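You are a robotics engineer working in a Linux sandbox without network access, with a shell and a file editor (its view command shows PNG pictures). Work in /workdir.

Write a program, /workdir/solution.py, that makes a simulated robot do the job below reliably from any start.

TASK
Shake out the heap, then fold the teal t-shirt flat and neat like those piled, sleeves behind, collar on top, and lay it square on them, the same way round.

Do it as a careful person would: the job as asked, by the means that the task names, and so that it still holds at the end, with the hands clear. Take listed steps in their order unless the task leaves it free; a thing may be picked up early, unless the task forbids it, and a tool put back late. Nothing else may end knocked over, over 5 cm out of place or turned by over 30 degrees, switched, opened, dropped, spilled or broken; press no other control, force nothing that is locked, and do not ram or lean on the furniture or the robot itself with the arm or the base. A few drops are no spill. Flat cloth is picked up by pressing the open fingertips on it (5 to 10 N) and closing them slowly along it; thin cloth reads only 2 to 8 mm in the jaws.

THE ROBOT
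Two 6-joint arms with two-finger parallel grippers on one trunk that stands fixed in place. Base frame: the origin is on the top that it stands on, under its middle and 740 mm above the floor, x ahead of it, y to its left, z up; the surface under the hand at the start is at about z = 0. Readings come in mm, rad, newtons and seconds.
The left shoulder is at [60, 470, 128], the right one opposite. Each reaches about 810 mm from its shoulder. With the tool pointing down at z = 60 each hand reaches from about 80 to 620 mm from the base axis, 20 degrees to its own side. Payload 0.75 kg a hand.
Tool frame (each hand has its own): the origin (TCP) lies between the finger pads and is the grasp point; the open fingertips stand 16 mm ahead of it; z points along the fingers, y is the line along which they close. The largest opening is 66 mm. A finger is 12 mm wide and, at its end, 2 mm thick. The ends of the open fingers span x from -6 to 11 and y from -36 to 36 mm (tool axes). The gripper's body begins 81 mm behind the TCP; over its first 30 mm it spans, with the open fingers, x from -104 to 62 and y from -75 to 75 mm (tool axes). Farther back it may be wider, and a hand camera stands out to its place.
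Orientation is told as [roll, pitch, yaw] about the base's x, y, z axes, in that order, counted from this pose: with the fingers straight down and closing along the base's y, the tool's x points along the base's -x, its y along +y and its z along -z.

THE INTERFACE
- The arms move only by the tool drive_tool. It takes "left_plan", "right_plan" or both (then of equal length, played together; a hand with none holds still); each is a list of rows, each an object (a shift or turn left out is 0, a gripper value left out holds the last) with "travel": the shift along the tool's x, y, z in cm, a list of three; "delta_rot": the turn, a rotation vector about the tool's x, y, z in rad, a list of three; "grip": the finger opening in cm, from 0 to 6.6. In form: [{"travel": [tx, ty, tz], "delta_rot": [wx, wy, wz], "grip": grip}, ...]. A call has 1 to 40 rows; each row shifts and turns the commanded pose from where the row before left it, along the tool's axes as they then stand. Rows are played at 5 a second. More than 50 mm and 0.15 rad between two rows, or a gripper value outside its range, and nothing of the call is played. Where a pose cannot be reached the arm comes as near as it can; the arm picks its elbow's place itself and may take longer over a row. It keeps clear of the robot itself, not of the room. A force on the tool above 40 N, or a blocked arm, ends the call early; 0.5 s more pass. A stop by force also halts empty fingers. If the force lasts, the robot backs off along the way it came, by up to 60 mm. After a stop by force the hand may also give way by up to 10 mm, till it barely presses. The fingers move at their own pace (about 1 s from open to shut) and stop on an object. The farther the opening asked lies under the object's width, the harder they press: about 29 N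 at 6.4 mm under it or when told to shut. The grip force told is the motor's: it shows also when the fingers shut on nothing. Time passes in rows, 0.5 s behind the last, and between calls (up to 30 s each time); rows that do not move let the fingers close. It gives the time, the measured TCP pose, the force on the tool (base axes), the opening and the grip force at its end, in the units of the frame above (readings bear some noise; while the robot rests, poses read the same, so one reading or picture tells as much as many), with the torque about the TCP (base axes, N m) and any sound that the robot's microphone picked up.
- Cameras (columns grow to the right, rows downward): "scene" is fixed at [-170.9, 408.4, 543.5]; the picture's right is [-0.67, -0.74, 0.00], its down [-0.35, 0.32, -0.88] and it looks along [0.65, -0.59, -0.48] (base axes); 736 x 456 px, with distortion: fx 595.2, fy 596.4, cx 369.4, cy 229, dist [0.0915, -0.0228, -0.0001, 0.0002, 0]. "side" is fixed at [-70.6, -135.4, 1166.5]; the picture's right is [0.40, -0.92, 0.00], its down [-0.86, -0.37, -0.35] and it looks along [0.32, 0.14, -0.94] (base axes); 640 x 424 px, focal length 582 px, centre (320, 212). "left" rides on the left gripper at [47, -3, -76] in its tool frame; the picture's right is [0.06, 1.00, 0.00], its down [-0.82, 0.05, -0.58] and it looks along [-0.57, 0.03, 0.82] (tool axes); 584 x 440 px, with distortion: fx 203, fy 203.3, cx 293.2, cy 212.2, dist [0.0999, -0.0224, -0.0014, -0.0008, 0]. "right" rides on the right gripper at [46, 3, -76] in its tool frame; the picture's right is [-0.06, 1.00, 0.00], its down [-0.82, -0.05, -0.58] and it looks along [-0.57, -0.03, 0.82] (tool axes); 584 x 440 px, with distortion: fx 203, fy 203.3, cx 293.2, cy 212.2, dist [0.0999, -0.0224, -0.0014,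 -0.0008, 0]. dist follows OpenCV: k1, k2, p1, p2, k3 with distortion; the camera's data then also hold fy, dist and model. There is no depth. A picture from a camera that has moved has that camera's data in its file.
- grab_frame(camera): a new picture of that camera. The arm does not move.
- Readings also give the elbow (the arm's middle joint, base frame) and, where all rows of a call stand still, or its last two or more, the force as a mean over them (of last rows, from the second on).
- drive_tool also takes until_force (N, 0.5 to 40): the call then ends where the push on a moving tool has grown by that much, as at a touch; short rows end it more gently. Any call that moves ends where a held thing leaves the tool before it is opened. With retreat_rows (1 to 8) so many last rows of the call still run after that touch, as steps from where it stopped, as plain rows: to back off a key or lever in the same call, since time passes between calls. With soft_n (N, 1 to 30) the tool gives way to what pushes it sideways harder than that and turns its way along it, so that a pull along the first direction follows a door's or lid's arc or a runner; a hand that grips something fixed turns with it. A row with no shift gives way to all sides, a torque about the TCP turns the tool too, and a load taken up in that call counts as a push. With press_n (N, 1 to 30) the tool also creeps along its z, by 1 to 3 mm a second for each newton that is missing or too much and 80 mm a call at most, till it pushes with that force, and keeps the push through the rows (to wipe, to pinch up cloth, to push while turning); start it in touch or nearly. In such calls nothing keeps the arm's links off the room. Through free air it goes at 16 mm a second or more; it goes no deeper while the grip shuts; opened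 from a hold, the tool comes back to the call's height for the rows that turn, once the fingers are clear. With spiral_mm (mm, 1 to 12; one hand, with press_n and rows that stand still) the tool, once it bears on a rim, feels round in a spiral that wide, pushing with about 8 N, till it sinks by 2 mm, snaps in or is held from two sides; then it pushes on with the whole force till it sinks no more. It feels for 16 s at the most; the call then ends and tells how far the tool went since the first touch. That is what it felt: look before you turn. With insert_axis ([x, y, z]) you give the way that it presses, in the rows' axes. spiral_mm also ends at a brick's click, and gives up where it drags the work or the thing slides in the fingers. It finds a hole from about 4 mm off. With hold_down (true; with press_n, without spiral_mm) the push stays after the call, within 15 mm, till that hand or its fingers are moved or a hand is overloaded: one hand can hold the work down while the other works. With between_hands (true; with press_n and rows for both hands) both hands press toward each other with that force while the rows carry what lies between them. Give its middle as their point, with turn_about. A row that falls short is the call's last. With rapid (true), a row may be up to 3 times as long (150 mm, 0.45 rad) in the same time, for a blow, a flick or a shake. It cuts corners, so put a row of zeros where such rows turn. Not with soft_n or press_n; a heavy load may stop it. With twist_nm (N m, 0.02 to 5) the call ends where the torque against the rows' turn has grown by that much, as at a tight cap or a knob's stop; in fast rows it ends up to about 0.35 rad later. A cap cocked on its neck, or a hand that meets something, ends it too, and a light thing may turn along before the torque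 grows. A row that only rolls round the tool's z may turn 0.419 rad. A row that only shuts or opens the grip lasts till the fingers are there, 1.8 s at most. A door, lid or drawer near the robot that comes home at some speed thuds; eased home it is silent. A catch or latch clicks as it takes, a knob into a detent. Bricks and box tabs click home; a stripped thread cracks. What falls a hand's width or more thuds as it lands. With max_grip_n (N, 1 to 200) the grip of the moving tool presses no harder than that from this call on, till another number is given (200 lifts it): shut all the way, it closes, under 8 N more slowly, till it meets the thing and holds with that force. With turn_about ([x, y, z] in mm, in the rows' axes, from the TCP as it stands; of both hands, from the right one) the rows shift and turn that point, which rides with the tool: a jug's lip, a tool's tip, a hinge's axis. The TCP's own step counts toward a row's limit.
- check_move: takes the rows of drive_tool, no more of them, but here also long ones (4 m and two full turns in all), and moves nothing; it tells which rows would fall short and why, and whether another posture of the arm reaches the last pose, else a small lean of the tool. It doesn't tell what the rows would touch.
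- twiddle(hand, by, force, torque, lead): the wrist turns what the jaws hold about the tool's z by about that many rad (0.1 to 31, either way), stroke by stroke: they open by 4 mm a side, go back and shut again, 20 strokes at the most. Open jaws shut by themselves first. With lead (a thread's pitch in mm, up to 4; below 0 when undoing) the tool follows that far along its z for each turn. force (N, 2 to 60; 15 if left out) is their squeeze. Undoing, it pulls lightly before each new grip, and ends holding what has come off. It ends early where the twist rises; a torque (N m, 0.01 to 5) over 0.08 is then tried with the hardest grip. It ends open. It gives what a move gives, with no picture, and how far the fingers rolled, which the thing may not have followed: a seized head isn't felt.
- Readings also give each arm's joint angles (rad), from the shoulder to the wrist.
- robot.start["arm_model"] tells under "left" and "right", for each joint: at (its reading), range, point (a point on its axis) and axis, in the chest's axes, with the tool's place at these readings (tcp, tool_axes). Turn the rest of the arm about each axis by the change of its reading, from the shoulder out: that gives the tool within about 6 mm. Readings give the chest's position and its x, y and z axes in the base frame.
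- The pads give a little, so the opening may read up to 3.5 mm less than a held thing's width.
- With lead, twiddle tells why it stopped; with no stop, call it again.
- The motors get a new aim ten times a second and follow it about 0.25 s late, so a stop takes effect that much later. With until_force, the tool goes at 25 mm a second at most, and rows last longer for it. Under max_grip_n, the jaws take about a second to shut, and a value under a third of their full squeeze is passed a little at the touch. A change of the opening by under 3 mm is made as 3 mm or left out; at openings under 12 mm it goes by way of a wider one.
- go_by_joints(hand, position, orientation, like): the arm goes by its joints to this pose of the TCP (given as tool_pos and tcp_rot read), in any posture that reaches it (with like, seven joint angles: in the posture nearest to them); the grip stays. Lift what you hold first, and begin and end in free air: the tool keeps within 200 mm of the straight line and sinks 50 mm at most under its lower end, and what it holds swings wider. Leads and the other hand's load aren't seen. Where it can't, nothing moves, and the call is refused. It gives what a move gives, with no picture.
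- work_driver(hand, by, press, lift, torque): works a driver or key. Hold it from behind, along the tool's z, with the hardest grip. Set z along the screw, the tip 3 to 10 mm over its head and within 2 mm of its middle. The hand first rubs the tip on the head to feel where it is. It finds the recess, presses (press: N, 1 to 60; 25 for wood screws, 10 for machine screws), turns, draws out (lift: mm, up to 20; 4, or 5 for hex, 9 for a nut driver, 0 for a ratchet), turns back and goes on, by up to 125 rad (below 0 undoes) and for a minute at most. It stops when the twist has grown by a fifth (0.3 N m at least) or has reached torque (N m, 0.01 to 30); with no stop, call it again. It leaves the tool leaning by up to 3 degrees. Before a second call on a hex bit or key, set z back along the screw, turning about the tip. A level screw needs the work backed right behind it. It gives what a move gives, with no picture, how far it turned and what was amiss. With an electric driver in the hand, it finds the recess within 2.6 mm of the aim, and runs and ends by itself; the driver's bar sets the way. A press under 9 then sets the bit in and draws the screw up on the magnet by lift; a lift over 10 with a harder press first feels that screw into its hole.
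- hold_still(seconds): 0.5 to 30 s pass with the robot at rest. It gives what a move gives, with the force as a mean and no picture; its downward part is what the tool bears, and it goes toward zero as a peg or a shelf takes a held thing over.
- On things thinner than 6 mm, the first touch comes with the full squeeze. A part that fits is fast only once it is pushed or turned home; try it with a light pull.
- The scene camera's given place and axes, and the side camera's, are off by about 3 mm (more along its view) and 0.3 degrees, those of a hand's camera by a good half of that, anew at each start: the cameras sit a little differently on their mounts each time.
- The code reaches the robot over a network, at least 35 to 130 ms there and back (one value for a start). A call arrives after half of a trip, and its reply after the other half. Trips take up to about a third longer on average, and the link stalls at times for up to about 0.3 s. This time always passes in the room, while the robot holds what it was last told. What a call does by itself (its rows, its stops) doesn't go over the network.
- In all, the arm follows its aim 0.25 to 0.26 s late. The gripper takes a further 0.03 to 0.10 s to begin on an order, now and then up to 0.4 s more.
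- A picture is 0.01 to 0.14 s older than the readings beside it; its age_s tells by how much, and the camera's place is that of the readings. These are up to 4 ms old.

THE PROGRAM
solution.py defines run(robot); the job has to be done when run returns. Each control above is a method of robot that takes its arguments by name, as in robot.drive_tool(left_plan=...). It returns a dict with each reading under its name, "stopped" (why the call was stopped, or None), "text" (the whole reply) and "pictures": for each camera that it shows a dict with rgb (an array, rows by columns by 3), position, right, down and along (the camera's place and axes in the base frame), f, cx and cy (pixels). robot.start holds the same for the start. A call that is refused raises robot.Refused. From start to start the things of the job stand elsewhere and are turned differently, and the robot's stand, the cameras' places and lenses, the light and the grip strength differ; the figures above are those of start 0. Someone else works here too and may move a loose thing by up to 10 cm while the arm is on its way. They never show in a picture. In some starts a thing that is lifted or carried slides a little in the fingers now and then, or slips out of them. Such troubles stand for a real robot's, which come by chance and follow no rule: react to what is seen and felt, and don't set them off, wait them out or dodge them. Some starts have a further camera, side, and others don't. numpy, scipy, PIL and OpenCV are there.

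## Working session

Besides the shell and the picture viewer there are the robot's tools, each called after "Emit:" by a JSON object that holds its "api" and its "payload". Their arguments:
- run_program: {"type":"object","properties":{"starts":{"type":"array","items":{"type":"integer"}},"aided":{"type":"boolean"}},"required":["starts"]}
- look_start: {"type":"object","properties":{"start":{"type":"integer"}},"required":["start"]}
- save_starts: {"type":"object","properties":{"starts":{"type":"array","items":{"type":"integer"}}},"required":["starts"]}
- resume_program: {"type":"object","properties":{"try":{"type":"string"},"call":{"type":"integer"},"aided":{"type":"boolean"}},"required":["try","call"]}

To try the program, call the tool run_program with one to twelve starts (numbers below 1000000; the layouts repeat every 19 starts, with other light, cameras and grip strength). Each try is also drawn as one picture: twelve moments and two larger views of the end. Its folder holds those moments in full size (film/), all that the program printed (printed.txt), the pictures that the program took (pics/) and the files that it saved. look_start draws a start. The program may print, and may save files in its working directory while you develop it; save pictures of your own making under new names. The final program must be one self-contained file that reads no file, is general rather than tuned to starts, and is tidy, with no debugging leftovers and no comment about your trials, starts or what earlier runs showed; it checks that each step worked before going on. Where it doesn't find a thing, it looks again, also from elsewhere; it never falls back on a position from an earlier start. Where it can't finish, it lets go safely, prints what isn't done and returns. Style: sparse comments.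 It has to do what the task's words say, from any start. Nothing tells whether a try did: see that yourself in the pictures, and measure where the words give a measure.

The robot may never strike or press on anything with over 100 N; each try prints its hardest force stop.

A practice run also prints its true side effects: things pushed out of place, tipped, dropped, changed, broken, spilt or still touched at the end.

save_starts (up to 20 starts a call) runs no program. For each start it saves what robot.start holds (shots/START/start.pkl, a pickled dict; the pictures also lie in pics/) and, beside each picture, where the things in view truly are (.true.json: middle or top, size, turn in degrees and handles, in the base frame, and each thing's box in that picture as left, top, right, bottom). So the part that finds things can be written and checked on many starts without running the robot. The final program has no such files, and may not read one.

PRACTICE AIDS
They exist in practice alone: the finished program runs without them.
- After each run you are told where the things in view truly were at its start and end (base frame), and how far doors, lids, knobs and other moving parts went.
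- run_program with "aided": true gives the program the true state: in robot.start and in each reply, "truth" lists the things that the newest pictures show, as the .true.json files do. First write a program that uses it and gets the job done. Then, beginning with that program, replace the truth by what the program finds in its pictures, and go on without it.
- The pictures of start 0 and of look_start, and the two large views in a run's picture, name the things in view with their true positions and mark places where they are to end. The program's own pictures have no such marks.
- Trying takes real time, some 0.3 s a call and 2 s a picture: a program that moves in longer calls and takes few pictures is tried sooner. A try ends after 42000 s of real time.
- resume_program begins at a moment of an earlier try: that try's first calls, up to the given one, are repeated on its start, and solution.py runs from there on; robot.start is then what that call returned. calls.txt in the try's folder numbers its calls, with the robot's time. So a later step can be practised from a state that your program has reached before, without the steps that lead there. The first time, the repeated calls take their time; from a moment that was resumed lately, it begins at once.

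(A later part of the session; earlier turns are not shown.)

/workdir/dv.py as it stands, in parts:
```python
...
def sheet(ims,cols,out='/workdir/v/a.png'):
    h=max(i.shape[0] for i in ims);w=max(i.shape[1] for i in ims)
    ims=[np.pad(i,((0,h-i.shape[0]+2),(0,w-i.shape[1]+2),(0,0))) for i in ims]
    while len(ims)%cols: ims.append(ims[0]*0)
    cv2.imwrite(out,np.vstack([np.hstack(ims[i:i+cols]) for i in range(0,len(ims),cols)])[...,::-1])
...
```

```bash
cd /workdir && cat src/vision.py
```

```text
CELL = 2.0
MAP_X, MAP_Y = np.meshgrid(np.arange(800, -440, -CELL), np.arange(760, -760, -CELL), indexing="ij")
MAP_XY = np.stack([MAP_X, MAP_Y], -1)
WOOD = np.array([170.0, 131.0, 75.0])


def cells(points):
    """Map column and row of places on the table."""
    points = np.asarray(points, float)
    return np.stack([MAP_Y[0, 0] - points[..., 1], MAP_X[0, 0] - points[..., 0]], -1) / CELL


def places(pixels):
    pixels = np.asarray(pixels, float)
    return np.stack([MAP_X[0, 0] - CELL * pixels[..., 1], MAP_Y[0, 0] - CELL * pixels[..., 0]], -1)


def sample(field, points):
    u, v = np.moveaxis(cells(points), -1, 0)
    return ndimage.map_coordinates(field, [np.ravel(v), np.ravel(u)], output=float, order=1,
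                                   mode="nearest").reshape(np.shape(u))


def morph(mask, operation, radius):
    size = 2 * int(round(radius / CELL)) + 1
    disc = cv2.getStructuringElement(cv2.MORPH_ELLIPSE, (size, size))
    return cv2.morphologyEx(mask.astype(np.uint8), operation, disc) > 0


def area(mask):
    return float(mask.sum()) * CELL**2


def patches(mask, least):
    """The connected parts of mask that have at least that area, largest first."""
    labels, _ = ndimage.label(mask)
    sizes = np.bincount(labels.ravel())[1:] * CELL**2
    return [labels == k + 1 for k in np.argsort(-sizes) if sizes[k] >= least]


def hull(points):
    mask = np.zeros(MAP_X.shape, np.uint8)
    cv2.fillConvexPoly(mask, cv2.convexHull(np.round(cells(points)).astype(np.int32)), 1)
    return mask > 0


def depth_inside(mask):
    """The distance to mask's edge, below zero outside."""
    inside, outside = (cv2.distanceTransform(m.astype(np.uint8), cv2.DIST_L2, 0) for m in (mask, ~mask))
    return np.where(mask, inside - 0.5, 0.5 - outside) * CELL


def near(centre, radius):
    return np.hypot(MAP_X - centre[0], MAP_Y - centre[1]) < radius


def is_teal(rgb):
    r, g, b = np.moveaxis(rgb.astype(np.float32), -1, 0)
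    return (g - r > 0.09 * (g + r) + 4) & (b > 0.4 * g) & (b < 1.4 * g)


def warmth(rgb):
    r, g, b = np.moveaxis(rgb.astype(np.float32), -1, 0)
    return (r - b) * (r >= g)


def wood_colour(rgb):
    """The median colour of the warmest part of a picture, or None if it shows little wood."""
    pixels = rgb[::3, ::3].reshape(-1, 3).astype(float)
    pixels = pixels[(warmth(pixels) > 35) & (pixels.max(1) < 250)]
    if len(pixels) < 1500:
        return None
    share = warmth(pixels) / pixels[:, 0]
    return np.median(pixels[share >= np.median(share)], axis=0)


class View:
    """A picture with its camera's pose."""

    def __init__(self, picture, gains=1.0):
        self.rgb = np.clip(picture["rgb"] * gains, 0, 255).astype(np.uint8)
        self.position = np.array(picture["position"], float)
        self.axes = np.array([picture["right"], picture["down"], picture["along"]], float).T
        self.focal = np.array([picture["f"], picture.get("fy", picture["f"])], float)
        self.centre = np.array([picture["cx"], picture["cy"]], float)
        self.dist = picture.get("dist", [0.0] * 5)
        warm = warmth(self.rgb)
        self.wood_warmth = float(np.percentile(np.r_[warm[warm > 35], 100], 80))

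    def moved(self, rotation, shift, mount=np.zeros(6)):
        view = object.__new__(View)
        view.__dict__.update(self.__dict__)
        view.position = rotation @ (self.position + self.axes @ mount[3:]) + shift
        view.axes = rotation @ self.axes @ turn(mount[:3])
        return view

    def remounted(self, mount):
        return self.moved(np.eye(3), 0.0, mount)

    def project(self, points):
        d = (np.asarray(points, float) - self.position) @ self.axes
        depth = np.maximum(d[..., 2], 1e-3)
        x, y = d[..., 0] / depth, d[..., 1] / depth
        k1, k2, p1, p2, k3 = self.dist
        behind = x * x + y * y > 3.0
        r2 = np.minimum(x * x + y * y, 3.0)
        gain = 1 + r2 * (k1 + r2 * (k2 + r2 * k3))
        pixels = np.stack([x * gain + 2 * p1 * x * y + p2 * (r2 + 2 * x * x),
                           y * gain + 2 * p2 * x * y + p1 * (r2 + 2 * y * y)], -1) * self.focal + self.centre
        pixels[behind] = -99.0
        return pixels

    def plan(self, height=0.0, most_slant=1.6):
        """The picture laid on the map, true for things at that height. Black where unseen."""
        within = near(self.position, most_slant * (self.position[2] - height))
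        pixels = np.full(MAP_XY.shape, -99, np.float32)
        pixels[within] = self.project(np.pad(MAP_XY[within], ((0, 0), (0, 1)), constant_values=height))
        inside = ((pixels > 1) & (pixels < np.array(self.rgb.shape[1::-1]) - 2)).all(-1)
        return cv2.remap(self.rgb, pixels, None, cv2.INTER_LINEAR) * inside[..., None]

    def cast(self, points, height):
        """Where points appear on the plan for that height."""
        rays = np.asarray(points, float) - self.position
        return self.position[:2] + rays[..., :2] * (height - self.position[2]) / rays[..., 2:]

    def is_wood(self, plan, share=0.45):
        return warmth(plan) > share * self.wood_warmth


def grain(view, most_slant=1.6):
    """The fine pattern of the table top on the map, and where it is seen."""
    plan = view.plan(0.0, most_slant)
    wood = morph(view.is_wood(plan), cv2.MORPH_CLOSE, 10)
    weight = (morph(wood, cv2.MORPH_ERODE, 5) & ~morph(is_teal(plan), cv2.MORPH_DILATE, 12)).astype(np.float32)
    light = np.log(cv2.cvtColor(plan, cv2.COLOR_RGB2GRAY).astype(np.float32) + 5) * weight
    fine, coarse = (cv2.GaussianBlur(light, (0, 0), s) / (cv2.GaussianBlur(weight, (0, 0), s) + 1e-3) for s in (0.8, 5))
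    return (fine - coarse) * weight, weight


def grain_matches(reference, view, search, half=22):
    """Pixels of view and the places on the table that they show."""
    pattern, seen = grain(view)
    usable = np.minimum(*(cv2.blur(m, (2 * half + 1,) * 2) for m in (seen, reference[1]))) > 0.75
    edge = half + search
    here, there = [], []
    for v, u in np.argwhere(usable[edge:-edge:14, edge:-edge:14]) * 14 + edge:
        score = cv2.matchTemplate(reference[0][v - edge:v + edge + 1, u - edge:u + edge + 1],
                                  pattern[v - half:v + half + 1, u - half:u + half + 1], cv2.TM_CCOEFF_NORMED)
        j, i = np.unravel_index(score.argmax(), score.shape)
        if score[j, i] < 0.45 or min(i, j) == 0 or max(i, j) == 2 * search:
            continue
        s = score[j - 1:j + 2, i - 1:i + 2].astype(float)
        mixed = (s[0, 2] + s[2, 0] - s[0, 0] - s[2, 2]) / 4
        sharpness = np.array([[2 * s[1, 1] - s[1, 0] - s[1, 2], mixed], [mixed, 2 * s[1, 1] - s[0, 1] - s[2, 1]]])
        if np.linalg.eigvalsh(sharpness)[0] > 0.002:
            fraction = np.linalg.solve(sharpness, [(s[1, 2] - s[1, 0]) / 2, (s[2, 1] - s[0, 1]) / 2])
            here.append([u, v])
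            there.append([u + i - search, v + j - search] + np.clip(fraction, -1, 1))
    if len(here) < 12:
        return None
    here, there = (np.pad(places(p), ((0, 0), (0, 1))) for p in (here, there))
    return view.project(here), there


def register(reference, view, searches=(22, 8, 4), spread=(0.08, 20.0)):
    """The change of view's pose that lays its table pattern on the reference, with the matches."""
    mount, scale = np.zeros(6), np.repeat(spread, 3)
    for search in searches:
        found = grain_matches(reference, view.remounted(mount), search)
        if found is None:
            return None
        pixels, points = found
        for tolerance in (8, 3, 1.5) if search > 4 else (1,):
            mount = least_squares(lambda x: np.r_[(view.remounted(x).project(points) - pixels).ravel(), x / scale],
                                  mount, loss="cauchy", f_scale=tolerance, x_scale=scale).x
    good = np.linalg.norm(view.remounted(mount).project(points) - pixels, axis=1) < 2.0
    if good.sum() < 12 or good.mean() < 0.6:
        return None
    return mount, pixels[good], points[good]


def hand_view(arm, view, joints, errors, mount):
    return view.moved(*arm.correction(joints, errors), mount)


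def fit_arm(arm, samples):
    """Joint offsets and camera mount from pictures matched to the table."""
    spread = np.array([0.015, 0.008, 0.008, 0.05, 0.05, 0.05, 6, 6, 3, 0.004, 0.004, 0.004, 1.5, 1.5, 1.5])

    def misfit(x):
        parts = [(hand_view(arm, view, joints, x[:9], x[9:]).project(points) - pixels).ravel() / np.sqrt(len(pixels) / 6)
                 for view, joints, pixels, points in samples]
        return np.concatenate(parts + [x / spread])

    x = least_squares(misfit, np.r_[arm.errors, arm.mount], x_scale=spread, loss="soft_l1").x
    arm.errors, arm.mount = x[:9], x[9:]


class Sight:
    """What several views together show at one height: cloth is what one sees teal and none sees as table."""

    def __init__(self, views, height, pile=None, most_slant=1.3):
        self.views = views
        teal, self.wood, self.white = (np.zeros(MAP_X.shape, bool) for _ in range(3))
        self.seen = near((0, 0), 60)
        for view in views:
            plan = view.plan(height, most_slant)
            clear = ~morph(hull(view.cast(pile.corners(), height)), cv2.MORPH_DILATE, 5) if pile else True
            green = is_teal(plan)
            print_ = prints(plan, green)
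            teal |= (green | print_) & clear
            self.white |= print_ & clear
            for patch in patches(morph(view.is_wood(plan) & ~print_, cv2.MORPH_OPEN, 2), 1500):
                self.wood |= patch
            self.seen |= green | print_ | view.is_wood(plan, 0.2)
        self.seen |= self.wood
        self.teal = morph(ndimage.binary_fill_holes(teal & ~self.wood), cv2.MORPH_OPEN, 4)
        self.cloth = (patches(self.teal, 5000) or [np.zeros_like(teal)])[0]
        self.points = MAP_XY[self.cloth]
        self.depth = depth_inside(self.cloth)

    def inward(self, place, distance):
        """The point that lies so much deeper in the cloth than place."""
        ring = np.array([heading(angle) for angle in np.arange(8) * np.pi / 4])
        return place + distance * unit(sample(self.depth, place + 12 * ring) @ ring)


def prints(plan, teal):
    """Where a plan shows the flower print: white petals on the cloth and what they enclose."""
    bright = plan.min(-1) > 2.2 * np.median(np.r_[plan[teal].min(-1), 30]) + 15
    found = np.zeros_like(teal)
    labels, _ = ndimage.label(ndimage.binary_fill_holes(morph(teal, cv2.MORPH_CLOSE, 2)) & ~teal)
    for k, box in enumerate(ndimage.find_objects(labels)):
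        hole = labels[box] == k + 1
        if 200 < area(hole) < 12000 and bright[box][hole].mean() > 0.45:
            found[box] |= hole
    return found


class Eyes:
    """The cameras. Hand pictures are tied to one another by the grain of the table."""

    POSES = [(300, 260, 230, -0.9, -0.1, 0.2), (250, 170, 190, -2.0, 0.1, 0.2), (330, 160, 210, -2.3, -0.1, -0.25),
             (150, 190, 190, -1.2, -0.25, 0.1), (200, 160, 200, 0.0, -0.3, -0.3), (300, 230, 340, -0.6, 0.25, -0.1),
             (140, 300, 280, -1.9, -0.2, -0.3), (360, 400, 300, 0.0, 0.2, 0.0)]

    def __init__(self, mover):
        self.mover = mover
        self.overhead = ["side"] if "side" in mover.reply["pictures"] else []
        self.atlas = None
        self.casts = {}

    def grab(self, camera):
        """A new view, with the camera's colour cast taken out by the colour of the table."""
        picture = self.mover.robot.grab_frame(camera=camera)["pictures"][camera]
        colours = self.casts.setdefault(camera, [])
        colour = wood_colour(picture["rgb"])
        if colour is not None:
            colours.append(colour)
        return View(picture, WOOD / np.median(colours or [WOOD], axis=0))

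    def extend(self, view):
        pattern, seen = grain(view, 1.2)
        self.atlas = np.where(self.atlas[1] > 0, self.atlas[0], pattern), np.maximum(self.atlas[1], seen)

    def calibrate(self):
        """Measure how far each hand truly lies from its readings. Returns the views taken."""
        arms = self.mover.arms
        self.mover.go({arm: arm.route(at(arm.shoulder + [210, 30 * arm.side, 0], 300), yaw=0.3 * arm.side,
                                      lean=UPRIGHT, grip=OPEN) for arm in arms})
        fixed = [self.grab(camera) for camera in self.overhead + ["scene"]]
        self.atlas = grain(fixed[0], 2.5)
        shots = {arm: [] for arm in arms}
        for x, y, z, yaw, *lean in self.POSES:
            self.mover.go({arm: [dict(tip=np.array([x, y * arm.side, z]), yaw=yaw * arm.side,
                                      lean=np.multiply(lean, [1, arm.side])), {}] for arm in arms})
            for arm in arms:
                shots[arm].append((self.grab(arm.name), arm.joints(*arm.reading)))
        for _ in range(2):
            views = []
            for arm in arms:
                samples = []
                for view, joints in shots[arm]:
                    guess = hand_view(arm, view, joints, arm.errors, arm.mount)
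                    found = register(self.atlas, guess)
                    if found:
                        samples.append((view, joints, *found[1:]))
                        views.append(guess.remounted(found[0]))
                fit_arm(arm, samples)
            for view in views:
                self.extend(view)
        return fixed + (views or [hand_view(arm, *shot, arm.errors, arm.mount) for arm in arms for shot in shots[arm]])

    def from_hand(self, arm):
        view = hand_view(arm, self.grab(arm.name), arm.joints(*arm.reading), arm.errors, arm.mount)
        found = register(self.atlas, view, (8, 4), (0.01, 3.0))
        if found:
            view = view.remounted(found[0])
            self.extend(view)
        return view

    def glance(self, arms):
        return [self.from_hand(arm) for arm in arms] + [self.grab(camera) for camera in self.overhead]

    def perch(self, arm, centre, height, back, swing):
        """Steps to a pose from which the hand's camera looks down on centre."""
        angle = arm.azimuth(centre) + swing * arm.side
        radius = np.clip(arm.distance(centre) - back, 190, 430)
        place = arm.shoulder[:2] + radius * heading(angle)
        place = unit(place) * max(norm(place), 210)
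        tilt = np.arctan2(norm(centre - place) + 47, height + 92) - 0.15
        yaw = arm.azimuth(place) + wrap(bearing(centre - place) - arm.azimuth(place))
        rise = [dict(tip=at(arm.tip, 130))] if arm.tip[2] < 125 else []
        return rise, dict(tip=at(place, height), yaw=yaw, lean=unit(centre - place) * min(tilt, 0.6), grip=OPEN)

    def look(self, centre, arms=None, height=360.0, back=200.0, swing=0.0):
        arms = arms or self.mover.arms
        poses = {arm: self.perch(arm, np.asarray(centre, float), height, back, swing) for arm in arms}
        if any(rise for rise, _ in poses.values()):
            self.mover.go({arm: rise for arm, (rise, _) in poses.items() if rise})
        self.mover.travel({arm: pose for arm, (_, pose) in poses.items()})
        self.mover.settle(arms)
        return self.glance(arms)
```

```bash
cd /workdir && sed -n 278,303p src/job.py; cat fin.py; cat seq.py; ls runs | tail -30
```

```text
                break
            self.go({arm: [dict(tip=arm.tip - [0, 0, give[arm] * (0.6 if arm.force[2] > force - 2 else 1)])] for arm in light})
        down = [arm for arm in spots if arm.true_tip()[2] < self.floor_at(spots[arm]) + sink[arm] + 17]
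        if not down:
            return
        try:
            self.go({arm: [dict(grip=0, tip=arm.tip - [0, 0, sink[arm]], rows=5), dict(rows=2)] for arm in down})
        except Setback:
            self.go({arm: [dict(rows=3)] for arm in down})

    def check_hold(self, arms):
        if not all(arm.holds() for arm in arms):
            raise Setback("a hand has no cloth")

    def release(self, ways, sweep=25.0, rise=8.0):
        """Open a little and draw each hand off along its way, which flattens the edge that it held."""
        paths = {}
        for arm, way in ways.items():
            free = (d for d in np.arange(sweep, 0, -5) if arm.mast_gap(arm.tip + at(d * way, 0), arm.pose()[1], 28) > -3)
            shift = way * next(free, 0.0)
            paths[arm] = [dict(tip=arm.tip + at(shift, rise), speed=90), dict(tip=arm.tip + at(shift, 110))]
        try:
            self.go({arm: [dict(grip=28)] + path for arm, path in self.eased(paths).items()})
        except Setback:
            self.go({arm: [dict(grip=28), dict(tip=at(arm.tip, 150))] for arm in ways})

"""final states, large, with measures. fin.py zoom cols run..."""
from dv import *
from multiprocessing import Pool
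z=float(sys.argv[1]);cols=int(sys.argv[2])
def one(f):
    d=load(f);p=d['pile'];fr=S.Frame(p.origin,p.angle+np.pi)
    vs=[v for v in d['views'] if v.focal[0]<260]
    sv=np.stack(np.meshgrid(np.arange(165,-165,-1/z),np.arange(150,-150,-1/z),indexing='ij'),-1)
    px=lambda c:(int((150-c[1])*z),int((165-c[0])*z))
    ims=[]
    s=S.Sight(d['views'],38.);c=fr.coords(MAPS(s,p))
    fl=S.locate_flower(vs,S.at(p.flower,58.))
    ext=[c[:,0].max()-p.length/2,-c[:,0].min()-p.length/2,c[:,1].max()-p.width/2,-c[:,1].min()-p.width/2]
    txt=f[5:-13]+' c%.0f f%.0f l%.0f r%.0f'%tuple(ext);t2='none' if fl is None else 'fl %.0f %.0f z%.0f'%(*(fr.coords(fl[:2])-fr.coords(p.flower)),fl[2])
    print(txt,t2,'pile %.0fx%.0f'%(p.length,p.width))
    for v in sorted(vs,key=lambda v:S.norm(v.position[:2]-p.origin))[:int(os.environ.get('V',1))]:
        P=np.pad(fr.place(sv),((0,0),(0,0),(0,1)),constant_values=56.)
        im=cv2.remap(v.rgb,v.project(P).astype(np.float32),None,cv2.INTER_CUBIC)
        im=np.clip(im*(125/np.percentile(im[S.is_teal(im)][:,1],60)),0,255).astype(np.uint8)
        cv2.rectangle(im,px((p.length/2,p.width/2)),px((-p.length/2,-p.width/2)),(255,0,0),1);cv2.circle(im,px(fr.coords(p.flower)),3,(255,0,0),-1)
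        cv2.putText(im,txt,(3,12),0,.42,(255,255,255),1);cv2.putText(im,t2,(3,26),0,.42,(255,255,255),1);ims.append(im)
    return np.hstack(ims)
def MAPS(s,p): return S.MAP_XY[s.cloth&S.near(p.origin,260)]
fs=[f for a in sys.argv[3:] for r in sorted(glob.glob('runs/'+a)) for f in sorted(glob.glob(r+'/*_final.pkl'))[-int(os.environ.get('K',1)):]]
sheet(Pool(2).map(one,fs),cols)
"""one row per try: all looks, small.  seq.py RUN zoom starts..."""
from dv import *
from multiprocessing import Pool
run,z=sys.argv[1],float(sys.argv[2]);N=int(os.environ.get('N',9));F=int(os.environ.get('F',1));fit=int(os.environ.get('FIT',290))
def one(f):
    return draw(f,z,fit=fit) if f else np.zeros((4,4,3),np.uint8)
fs=[]
for s in sys.argv[3:]:
    g=sorted(glob.glob(f'runs/{run}_start{s}/*_look.pkl'));g=g[F:F+N] if F>=0 else g[-N:];fs+=g+[None]*(N-len(g))
sheet(Pool(2).map(one,fs),N)
024_start53
024_start55
025_start38
026_start38
027_start38
028_start38
029_start38
030_start38
031_start38
032_start38
033_start38
034_start38
035_start57
035_start58
035_start59
035_start60
035_start61
035_start62
035_start63
035_start67
035_start69
035_start70
035_start72
035_start75
036_start77
036_start79
036_start81
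036_start82
036_start83
036_start86
```

```bash
cd /workdir && K=1 python fin.py 1.25 5 '036_start*'
```

```text
036_start81 c3 f18 l2 r18 fl -4 -2 z77 pile 221x186
036_start83 c-2 f50 l7 r5 fl -3 -7 z69 pile 224x189
036_start82 c13 f14 l31 r13 fl 12 10 z70 pile 222x186
```

View /workdir/v/a.png

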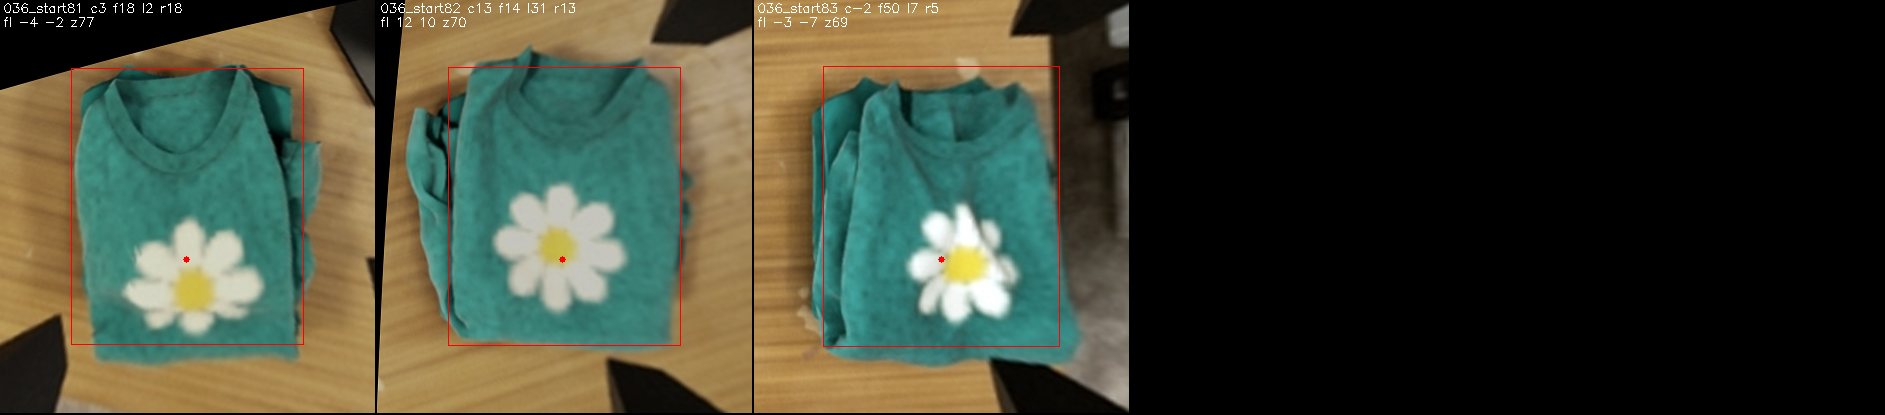

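```bash
cd /workdir && cat dv.py; cat fv.py; cat pv.py; grep -n -E '^(>|<|PRINT|  dump|  SETBACK)' runs/036_start81/log.txt | grep -v plan_grasps | cut -c1-170
```

```text
"""dump viewer helpers"""
import pickle,glob,sys,os,importlib.util
import numpy as np,cv2
def lib():
    src=''.join(open(f'/workdir/src/{n}.py').read() for n in ('motion','vision','shapes','job'))
    import types
    m=types.ModuleType('S');exec(compile(src,'S','exec'),m.__dict__);return m
S=lib()
def mk(cls,d):
    if not d: return None
    o=object.__new__(cls);o.__dict__.update(d);return o
def load(f):
    d=pickle.load(open(f,'rb'))
    d['views']=[mk(S.View,dict(v,rgb=np.ascontiguousarray(cv2.imdecode(v['rgb'],1)[...,::-1]))) for v in d['views']]
    d['pile']=mk(S.Pile,d['pile']);d['station']=mk(S.Frame,d['station'])
    return d
def mosaic(views,h,slant=1.3):
    acc=np.zeros(S.MAP_X.shape+(3,));w=np.zeros(S.MAP_X.shape)
    for v in views:
        p=v.plan(h,slant).astype(float)
        k=(p.max(-1)>0)*(0.02+(S.is_teal(p)|v.is_wood(p))*1.0)*(v.focal[0]/v.position[2])**2
        acc+=p*k[...,None];w+=k
    return (acc/np.maximum(w,1e-9)[...,None]).astype(np.uint8)
class Canvas:
    def __init__(s,img,box=(-150,650,-480,480),z=1.0):
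        s.z=z;(u0,v0),(u1,v1)=S.cells([(box[1],box[3]),(box[0],box[2])]).astype(int)
        u0,v0=max(u0,0),max(v0,0);s.o=np.array([u0,v0])
        s.im=cv2.resize(np.ascontiguousarray(img[v0:v1,u0:u1]),None,fx=z,fy=z,interpolation=cv2.INTER_CUBIC);s.sl=(slice(v0,v1),slice(u0,u1))
    def px(s,p): return np.round((S.cells(np.asarray(p)[...,:2])-s.o+.5)*s.z-.5).astype(np.int32)
    def line(s,p,c,closed=True): cv2.polylines(s.im,[s.px(p)],closed,c,1)
    def dot(s,p,c,r=3): cv2.circle(s.im,tuple(int(a) for a in s.px(p)),r,c,-1)
    def mask(s,m,c):
        m=cv2.resize(m[s.sl].astype(np.uint8),s.im.shape[1::-1],interpolation=cv2.INTER_NEAREST)
        cv2.drawContours(s.im,cv2.findContours(m,cv2.RETR_LIST,cv2.CHAIN_APPROX_NONE)[0],-1,c,1)
    def text(s,t,row=0): cv2.putText(s.im,t,(4,14+14*row),0,.45,(255,255,0),1)
def sheet(ims,cols,out='/workdir/v/a.png'):
    h=max(i.shape[0] for i in ims);w=max(i.shape[1] for i in ims)
    ims=[np.pad(i,((0,h-i.shape[0]+2),(0,w-i.shape[1]+2),(0,0))) for i in ims]
    while len(ims)%cols: ims.append(ims[0]*0)
    cv2.imwrite(out,np.vstack([np.hstack(ims[i:i+cols]) for i in range(0,len(ims),cols)])[...,::-1])
def draw(f,z=1.0,box=(-150,650,-480,480),fit=False):
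    d=load(f);h=d['height'];c=Canvas(mosaic(d['views'],h),box,z)
    if 'close' not in f:
        s=S.Sight(d['views'],h,d['pile']);c.mask(s.cloth,(255,0,255))
        if fit and len(s.points):
            m=s.points.mean(0);c=Canvas(mosaic(d['views'],h),(m[0]-fit,m[0]+fit,m[1]-fit,m[1]+fit),z);c.mask(s.cloth,(255,0,255))
    st=os.path.dirname(f)+'/state.pkl'
    if os.path.exists(st) and not fit: c.mask(pickle.load(open(st,'rb'))['table'],(0,0,255))
    if d['pile']: c.line(d['pile'].corners()[[0,2,6,4]],(255,0,0))
    if d['station'] and 'survey' in f: c.line(d['station'].place(S.SHIRT_OUTLINE),(255,255,255))
    c.text(f.split('runs/')[-1][:-4]);return c.im
if __name__=='__main__':
    cols=int(sys.argv[1]);z=float(sys.argv[2]);fit=int(sys.argv[3])
    fs=[f for a in sys.argv[4:] for f in sorted(glob.glob('/workdir/runs/'+a+'*.pkl')) if 'state' not in f]
    sheet([draw(f,z,fit=fit) for f in fs],cols)
"""fold sequence in the shirt's frame.  fv.py zoom cols run..."""
from dv import *
import re
from multiprocessing import Pool
z=float(sys.argv[1]);cols=int(sys.argv[2])
def nums(t): return [float(x) for x in re.findall(r'-?\d+\.?\d*',t)]
def one(a):
    f,fr,acts=a;d=load(f);m=mosaic([v for v in d['views'] if v.focal[0]<260],d['height'])
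    sv=np.stack(np.meshgrid(np.arange(475,-45,-2/z),np.arange(245,-245,-2/z),indexing='ij'),-1)
    im=cv2.remap(m,S.cells(fr.place(sv)).astype(np.float32),None,cv2.INTER_CUBIC)
    px=lambda c:(int((245-c[1])*z/2),int((475-c[0])*z/2))
    for v in (95,-95): cv2.line(im,px((0,v)),px((434,v)),(255,255,0),1)
    for s in (0,434): cv2.line(im,px((s,95)),px((s,-95)),(255,255,0),1)
    for p,q in acts: cv2.arrowedLine(im,px(fr.coords(p)),px(fr.coords(q)),(255,0,0),1,tipLength=.06)
    cv2.putText(im,f[5:-9],(4,14),0,.45,(255,255,255),1);return im
jobs=[]
for r in sys.argv[3:]:
    last=None;fr=None
    for l in open(f'runs/{r}/log.txt'):
        if l.startswith('  dump') and ' look ' in l:
            last=[f'runs/{r}/{int(l.split()[1]):02d}_look.pkl',fr,[]]
            if fr: jobs.append(last)
        if l.startswith('> fold_sides'):
            n=nums(l.split('Frame')[1]);fr=S.Frame(n[:2],np.radians(n[2]));last[1]=fr
            if not jobs or jobs[-1] is not last: jobs.append(last)
        if l.startswith('> fold_over'): n=np.array(nums(l.split('Frame')[1]));f=S.Frame(n[:2],np.radians(n[2]));last[2].append((f.place(n[4:6]*(1,n[3])),f.place(n[6:8]*(1,n[3]))))
        if l.startswith(('> spread','> lay_flat','> stack')): fr=None
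def two(i): return one(jobs[i])
sheet(Pool(2).map(two,range(len(jobs))),cols)
"""packet on table and on pile. pv.py zoom run..."""
from dv import *
from multiprocessing import Pool
z=float(sys.argv[1])
def inframe(m,fr,box,z):
    sv=np.stack(np.meshgrid(np.arange(box[1],box[0],-2/z),np.arange(box[2],-box[2],-2/z),indexing='ij'),-1)
    return cv2.remap(m,S.cells(fr.place(sv)).astype(np.float32),None,cv2.INTER_CUBIC),lambda c:(int((box[2]-c[1])*z/2),int((box[1]-c[0])*z/2))
def one(r):
    looks=sorted(glob.glob(f'runs/{r}/*_look.pkl'));fin=sorted(glob.glob(f'runs/{r}/*_final.pkl'))
    lines=open(f'runs/{r}/log.txt').read().split('\n');ims=[]
    import re
    for i,l in enumerate(lines):
        if l.startswith('< fold_half'):
            n=[float(x) for x in re.findall(r'-?\d+\.?\d*',l.split('Frame')[1])];fr=S.Frame(n[:2],np.radians(n[2]))
            ds=[int(x.split()[1]) for x in lines[:i] if x.startswith('  dump') and ' look ' in x][-2:]
            ims=[]
            for k,box in zip(ds,((-220,300,130),(-70,290,180))):
                d=load(f'runs/{r}/{k:02d}_look.pkl');zz=z*360/(box[1]-box[0]);im,px=inframe(mosaic([v for v in d['views'] if v.focal[0]<260],d['height']),fr,box,zz)
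                cv2.rectangle(im,px((0,94)),px((222,-94)),(255,255,0),1);ims.append(im)
    if fin:
        d=load(fin[-1]);p=d['pile'];fr=S.Frame(p.origin,p.angle+np.pi)
        vs=[v for v in d['views'] if v.focal[0]<260]
        for v in vs[:3]:
            im,px=inframe(v.plan(55,2.5),fr,(-180,180,180),z);cv2.rectangle(im,px((p.length/2,p.width/2)),px((-p.length/2,-p.width/2)),(255,0,0),1)
            cv2.circle(im,px(fr.coords(p.flower)),4,(255,0,0),-1);ims.append(im)
    if not ims: return None
    h=min(i.shape[0] for i in ims);im=np.ascontiguousarray(np.hstack([i[:h] for i in ims]));cv2.putText(im,r,(4,14),0,.5,(255,255,255),1);return im
rs=[os.path.basename(f) for a in sys.argv[2:] for f in sorted(glob.glob('runs/'+a))]
sheet([i for i in Pool(2).map(one,rs) if i is not None],int(os.environ.get('COLS',1)))
2:> survey call 0 []
12:> find_pile call 27 [18 views]
13:> view_closely call 27 [[315.7 285.3]]
18:< view_closely 4 views
19:  dump 1 close calls 33
20:< find_pile 4 views
22:  dump 2 survey calls 33
23:> observe call 33 []
26:< observe Sight(29336,white 0)
27:  dump 3 look calls 37
28:> spread call 37 []
30:> pinch call 37 [{left:G([207.5  70.5],-128,sp -1.0), right:G([384.2 -66.6],-128,sp -1.0)}]
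51:> observe call 57 []
53:< observe Sight(82788,white 9004)
54:  dump 4 look calls 61
55:> hem_corners call 61 [Frame([331.1 -30. ],177.5)]
56:< hem_corners [G([ 308.4 -176.3],133,sp 0.0), G([320.3 116.9],-137,sp 0.0)]
57:< find_hem {left:G([320.3 116.9],-137,sp 0.0), right:G([ 308.4 -176.3],133,sp 0.0)}
58:> lay_flat call 61 [{left:G([320.3 116.9],-137,sp 0.0), right:G([ 308.4 -176.3],133,sp 0.0)}]
61:> pinch call 61 [{left:G([320.3 116.9],-137,sp -0.0), right:G([ 308.4 -176.3],133,sp -0.0)}]
76:> observe call 75 []
78:< observe Sight(134780,white 0)
79:  dump 5 look calls 79
80:< shirt_frame Frame([ 57.4 -19.6],-2.4)
81:> hem_corners call 79 [Frame([ 58.6 -18.3],-2.8)]
82:< hem_corners [G([ 80.6 127.8],-48,sp 0.0), G([  67.4 -164.1],42,sp 0.0)]
83:< find_hem {left:G([ 80.6 127.8],-48,sp 0.0), right:G([  67.4 -164.1],42,sp 0.0)}
84:> sleeves_out call 79 [Frame([ 57.4 -19.6],-2.4)]
85:< sleeves_out True
86:> fold_sides call 79 [Frame([ 57.4 -19.6],-2.4)]
87:> fold_side call 79 [Frame([ 57.4 -19.6],-2.4), 1]
88:> fold_hem call 79 [Frame([ 57.4 -19.6],-2.4), 1]
89:> carry_over call 79 [Frame([ 57.4 -19.6],-2.4), 1, [ 18.5 145.4], [12.  39.2]]
90:> pinch call 79 [{left:G([ 81.9 124.9],-96,sp 0.0)}]
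103:< carry_over left
105:> observe call 91 [[277.2 -28.8], 5.00]
107:< observe Sight(119556,white 0)
108:  dump 6 look calls 95
109:> fold_sleeve call 95 [Frame([58.1 -2.2],-5.8), 1]
110:> carry_over call 95 [Frame([58.1 -2.2],-5.8), 1, [312.  190.8], [315.   13.7]]
111:> pinch call 95 [{left:G([387.9 155.9],-95,sp 0.2)}]
122:< carry_over left
123:> crease_excess call 104 [Frame([58.1 -2.2],-5.8), 1]
124:< crease_excess 8.74
125:  dump 7 hold calls 107
128:> crease_excess call 108 [Frame([58.1 -2.2],-5.8), 1]
129:< crease_excess 10.74
130:  dump 8 hold calls 111
133:> crease_excess call 112 [Frame([58.1 -2.2],-5.8), 1]
134:< crease_excess 3.74
135:  dump 9 hold calls 115
138:> crease_excess call 116 [Frame([58.1 -2.2],-5.8), 1]
139:< crease_excess 6.74
140:  dump 10 hold calls 119
143:> crease_excess call 120 [Frame([58.1 -2.2],-5.8), 1]
144:< crease_excess -5.26
145:  dump 11 hold calls 123
149:> observe call 125 [[277.  -24.6], 5.00]
151:< observe Sight(101748,white 0)
152:  dump 12 look calls 129
153:> tuck call 129 [Frame([58.  -3.6],-5.1), 1]
154:< tuck False
155:< fold_side Frame([58.  -3.6],-5.1)
156:> fold_side call 129 [Frame([57.4 -9.8],-5.5), -1]
157:> fold_hem call 129 [Frame([57.4 -9.8],-5.5), -1]
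158:> carry_over call 129 [Frame([57.4 -9.8],-5.5), -1, [ 19.6 140.8], [12.  43.7]]
159:> pinch call 129 [{right:G([  63.4 -151.8],89,sp 0.0)}]
170:< carry_over right
172:> observe call 139 [[276.4 -31. ], 5.00]
174:< observe Sight(84992,white 0)
175:  dump 13 look calls 143
176:> fold_sleeve call 143 [Frame([ 55.6 -28.5],-2.0), -1]
177:> carry_over call 143 [Frame([ 55.6 -28.5],-2.0), -1, [312.  179.6], [315.   24.9]]
178:> pinch call 143 [{right:G([ 361.  -219.1],87,sp -0.2)}]
189:< carry_over right
190:> crease_excess call 152 [Frame([ 55.6 -28.5],-2.0), -1]
191:< crease_excess 18.74
192:  dump 14 hold calls 155
195:> crease_excess call 156 [Frame([ 55.6 -28.5],-2.0), -1]
196:< crease_excess 13.74
197:  dump 15 hold calls 159
200:> crease_excess call 160 [Frame([ 55.6 -28.5],-2.0), -1]
201:< crease_excess 1.74
202:  dump 16 hold calls 163
206:> observe call 165 [[275.5 -36.3], 5.00]
208:< observe Sight(69528,white 0)
209:  dump 17 look calls 169
210:> tuck call 169 [Frame([ 55.6 -29.4],-1.7), -1]
211:< tuck False
212:< fold_side Frame([ 55.6 -29.4],-1.7)
213:< fold_sides Frame([ 55.6 -29.4],-1.7)
214:> both_can_stack call 169 [Frame([245.5 -35.2],-1.7)]
215:< both_can_stack True
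216:> fold_half call 169 [Frame([ 55.6 -29.4],-1.7), 208.71]
217:> strip_frame call 169 [Frame([ 55.6 -29.4],-1.7)]
218:< strip_frame Frame([ 49.9 -24.1],-2.4)
233:> pinch call 169 [{left:G([58.1 41.2],-48,sp 0.0), right:G([ 55.9 -79.6],-2,sp 0.0)}]
252:< fold_half Frame([270.8 -30.8],-2.4)
253:> stack call 186 [Frame([270.8 -30.8],-2.4), True]
254:> packet_frame call 186 [Frame([270.8 -30.8],-2.4)]
255:> observe call 186 [[380.7 -35.4], 12.00]
257:< observe Sight(35616,white 0)
258:  dump 18 look calls 190
259:< packet_frame Frame([271.1 -27.2],-0.4)
260:> find_pile call 190 [3 views, [317.7 287.3]]
261:> view_closely call 190 [[317.7 287.3]]
266:< view_closely 4 views
267:  dump 19 close calls 196
268:< find_pile 4 views
269:> both_can_stack call 196 [Frame([271.1 -27.2],-0.4)]
270:< both_can_stack True
271:> pinch call 196 [{left:G([281.4  30.8],-0,sp 0.3), right:G([280.7 -85.2],-0,sp 0.3)}]
286:> review call 211 []
287:> faults call 211 []
288:> view_closely call 211 [[276.2 277.6]]
297:< view_closely 4 views
298:  dump 20 close calls 220
301:< faults [True, []]
302:  dump 21 final calls 223
303:< review True
```

```bash
cd /workdir && python - <<'E'
s=open('fv.py').read()
s=s.replace("if l.startswith('> fold_over')","if l.startswith(('> fold_over','> carry_over'))").replace("('> spread','> lay_flat','> stack')","('> spread','> lay_flat','> review','> turn_over')")
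s=s.replace("sheet(Pool(2).map(two,range(len(jobs))),cols)","sheet(Pool(2).map(two,range(len(jobs))),cols)")
open('fv.py','w').write(s)
E
python fv.py 1.0 7 036_start81 036_start82 036_start86 036_start83
```

```text
(no output)
```

View /workdir/v/a.png

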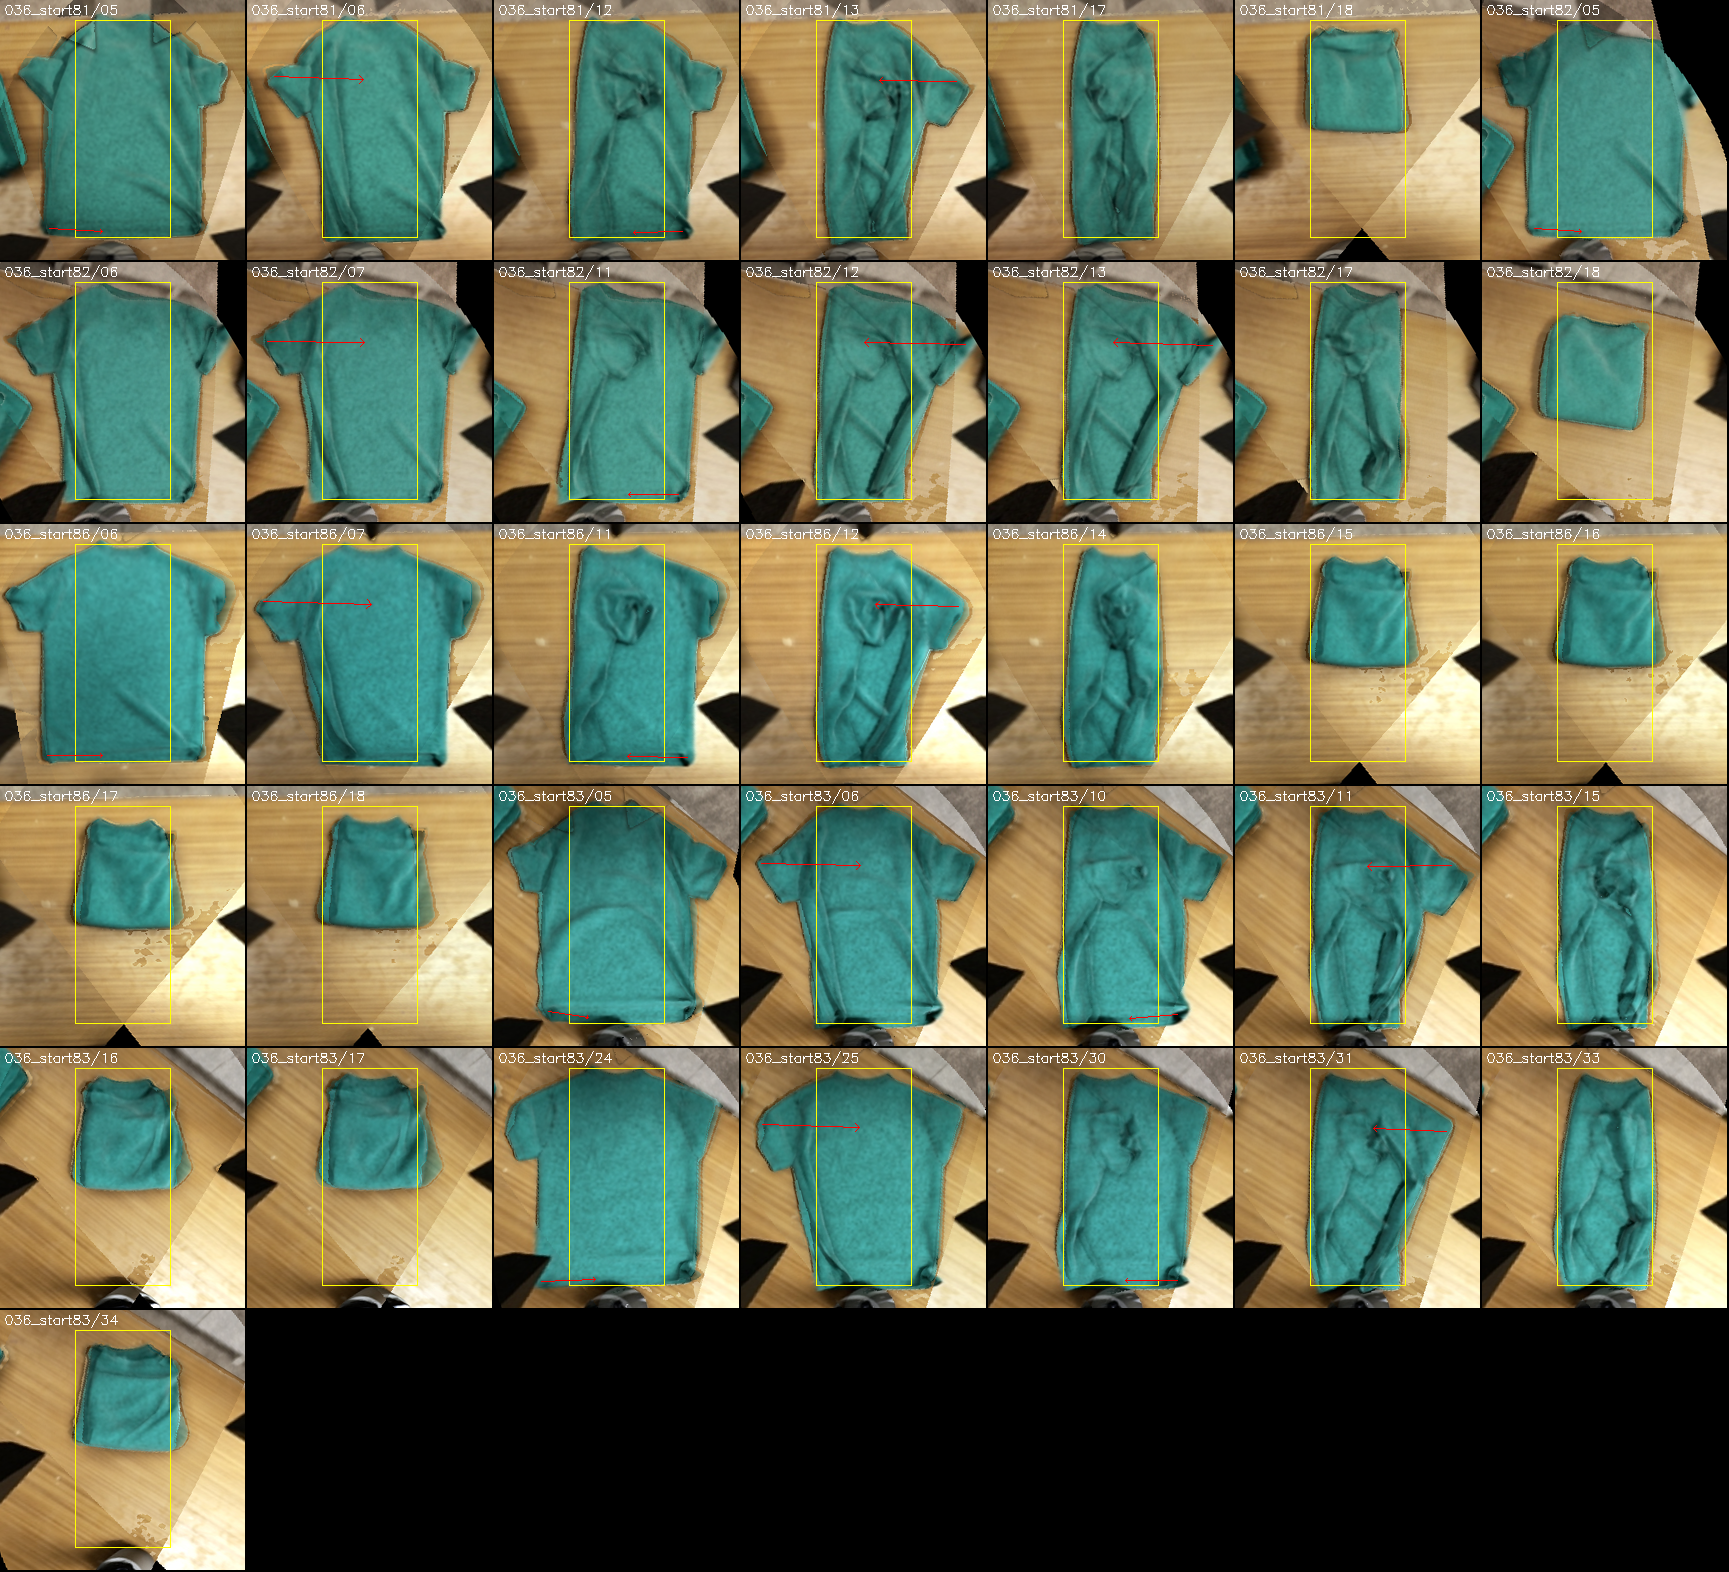

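```bash
cd /workdir && python fv.py 0.9 8 035_start57 035_start58 035_start59 035_start60 035_start62
```

```text
(no output)
```

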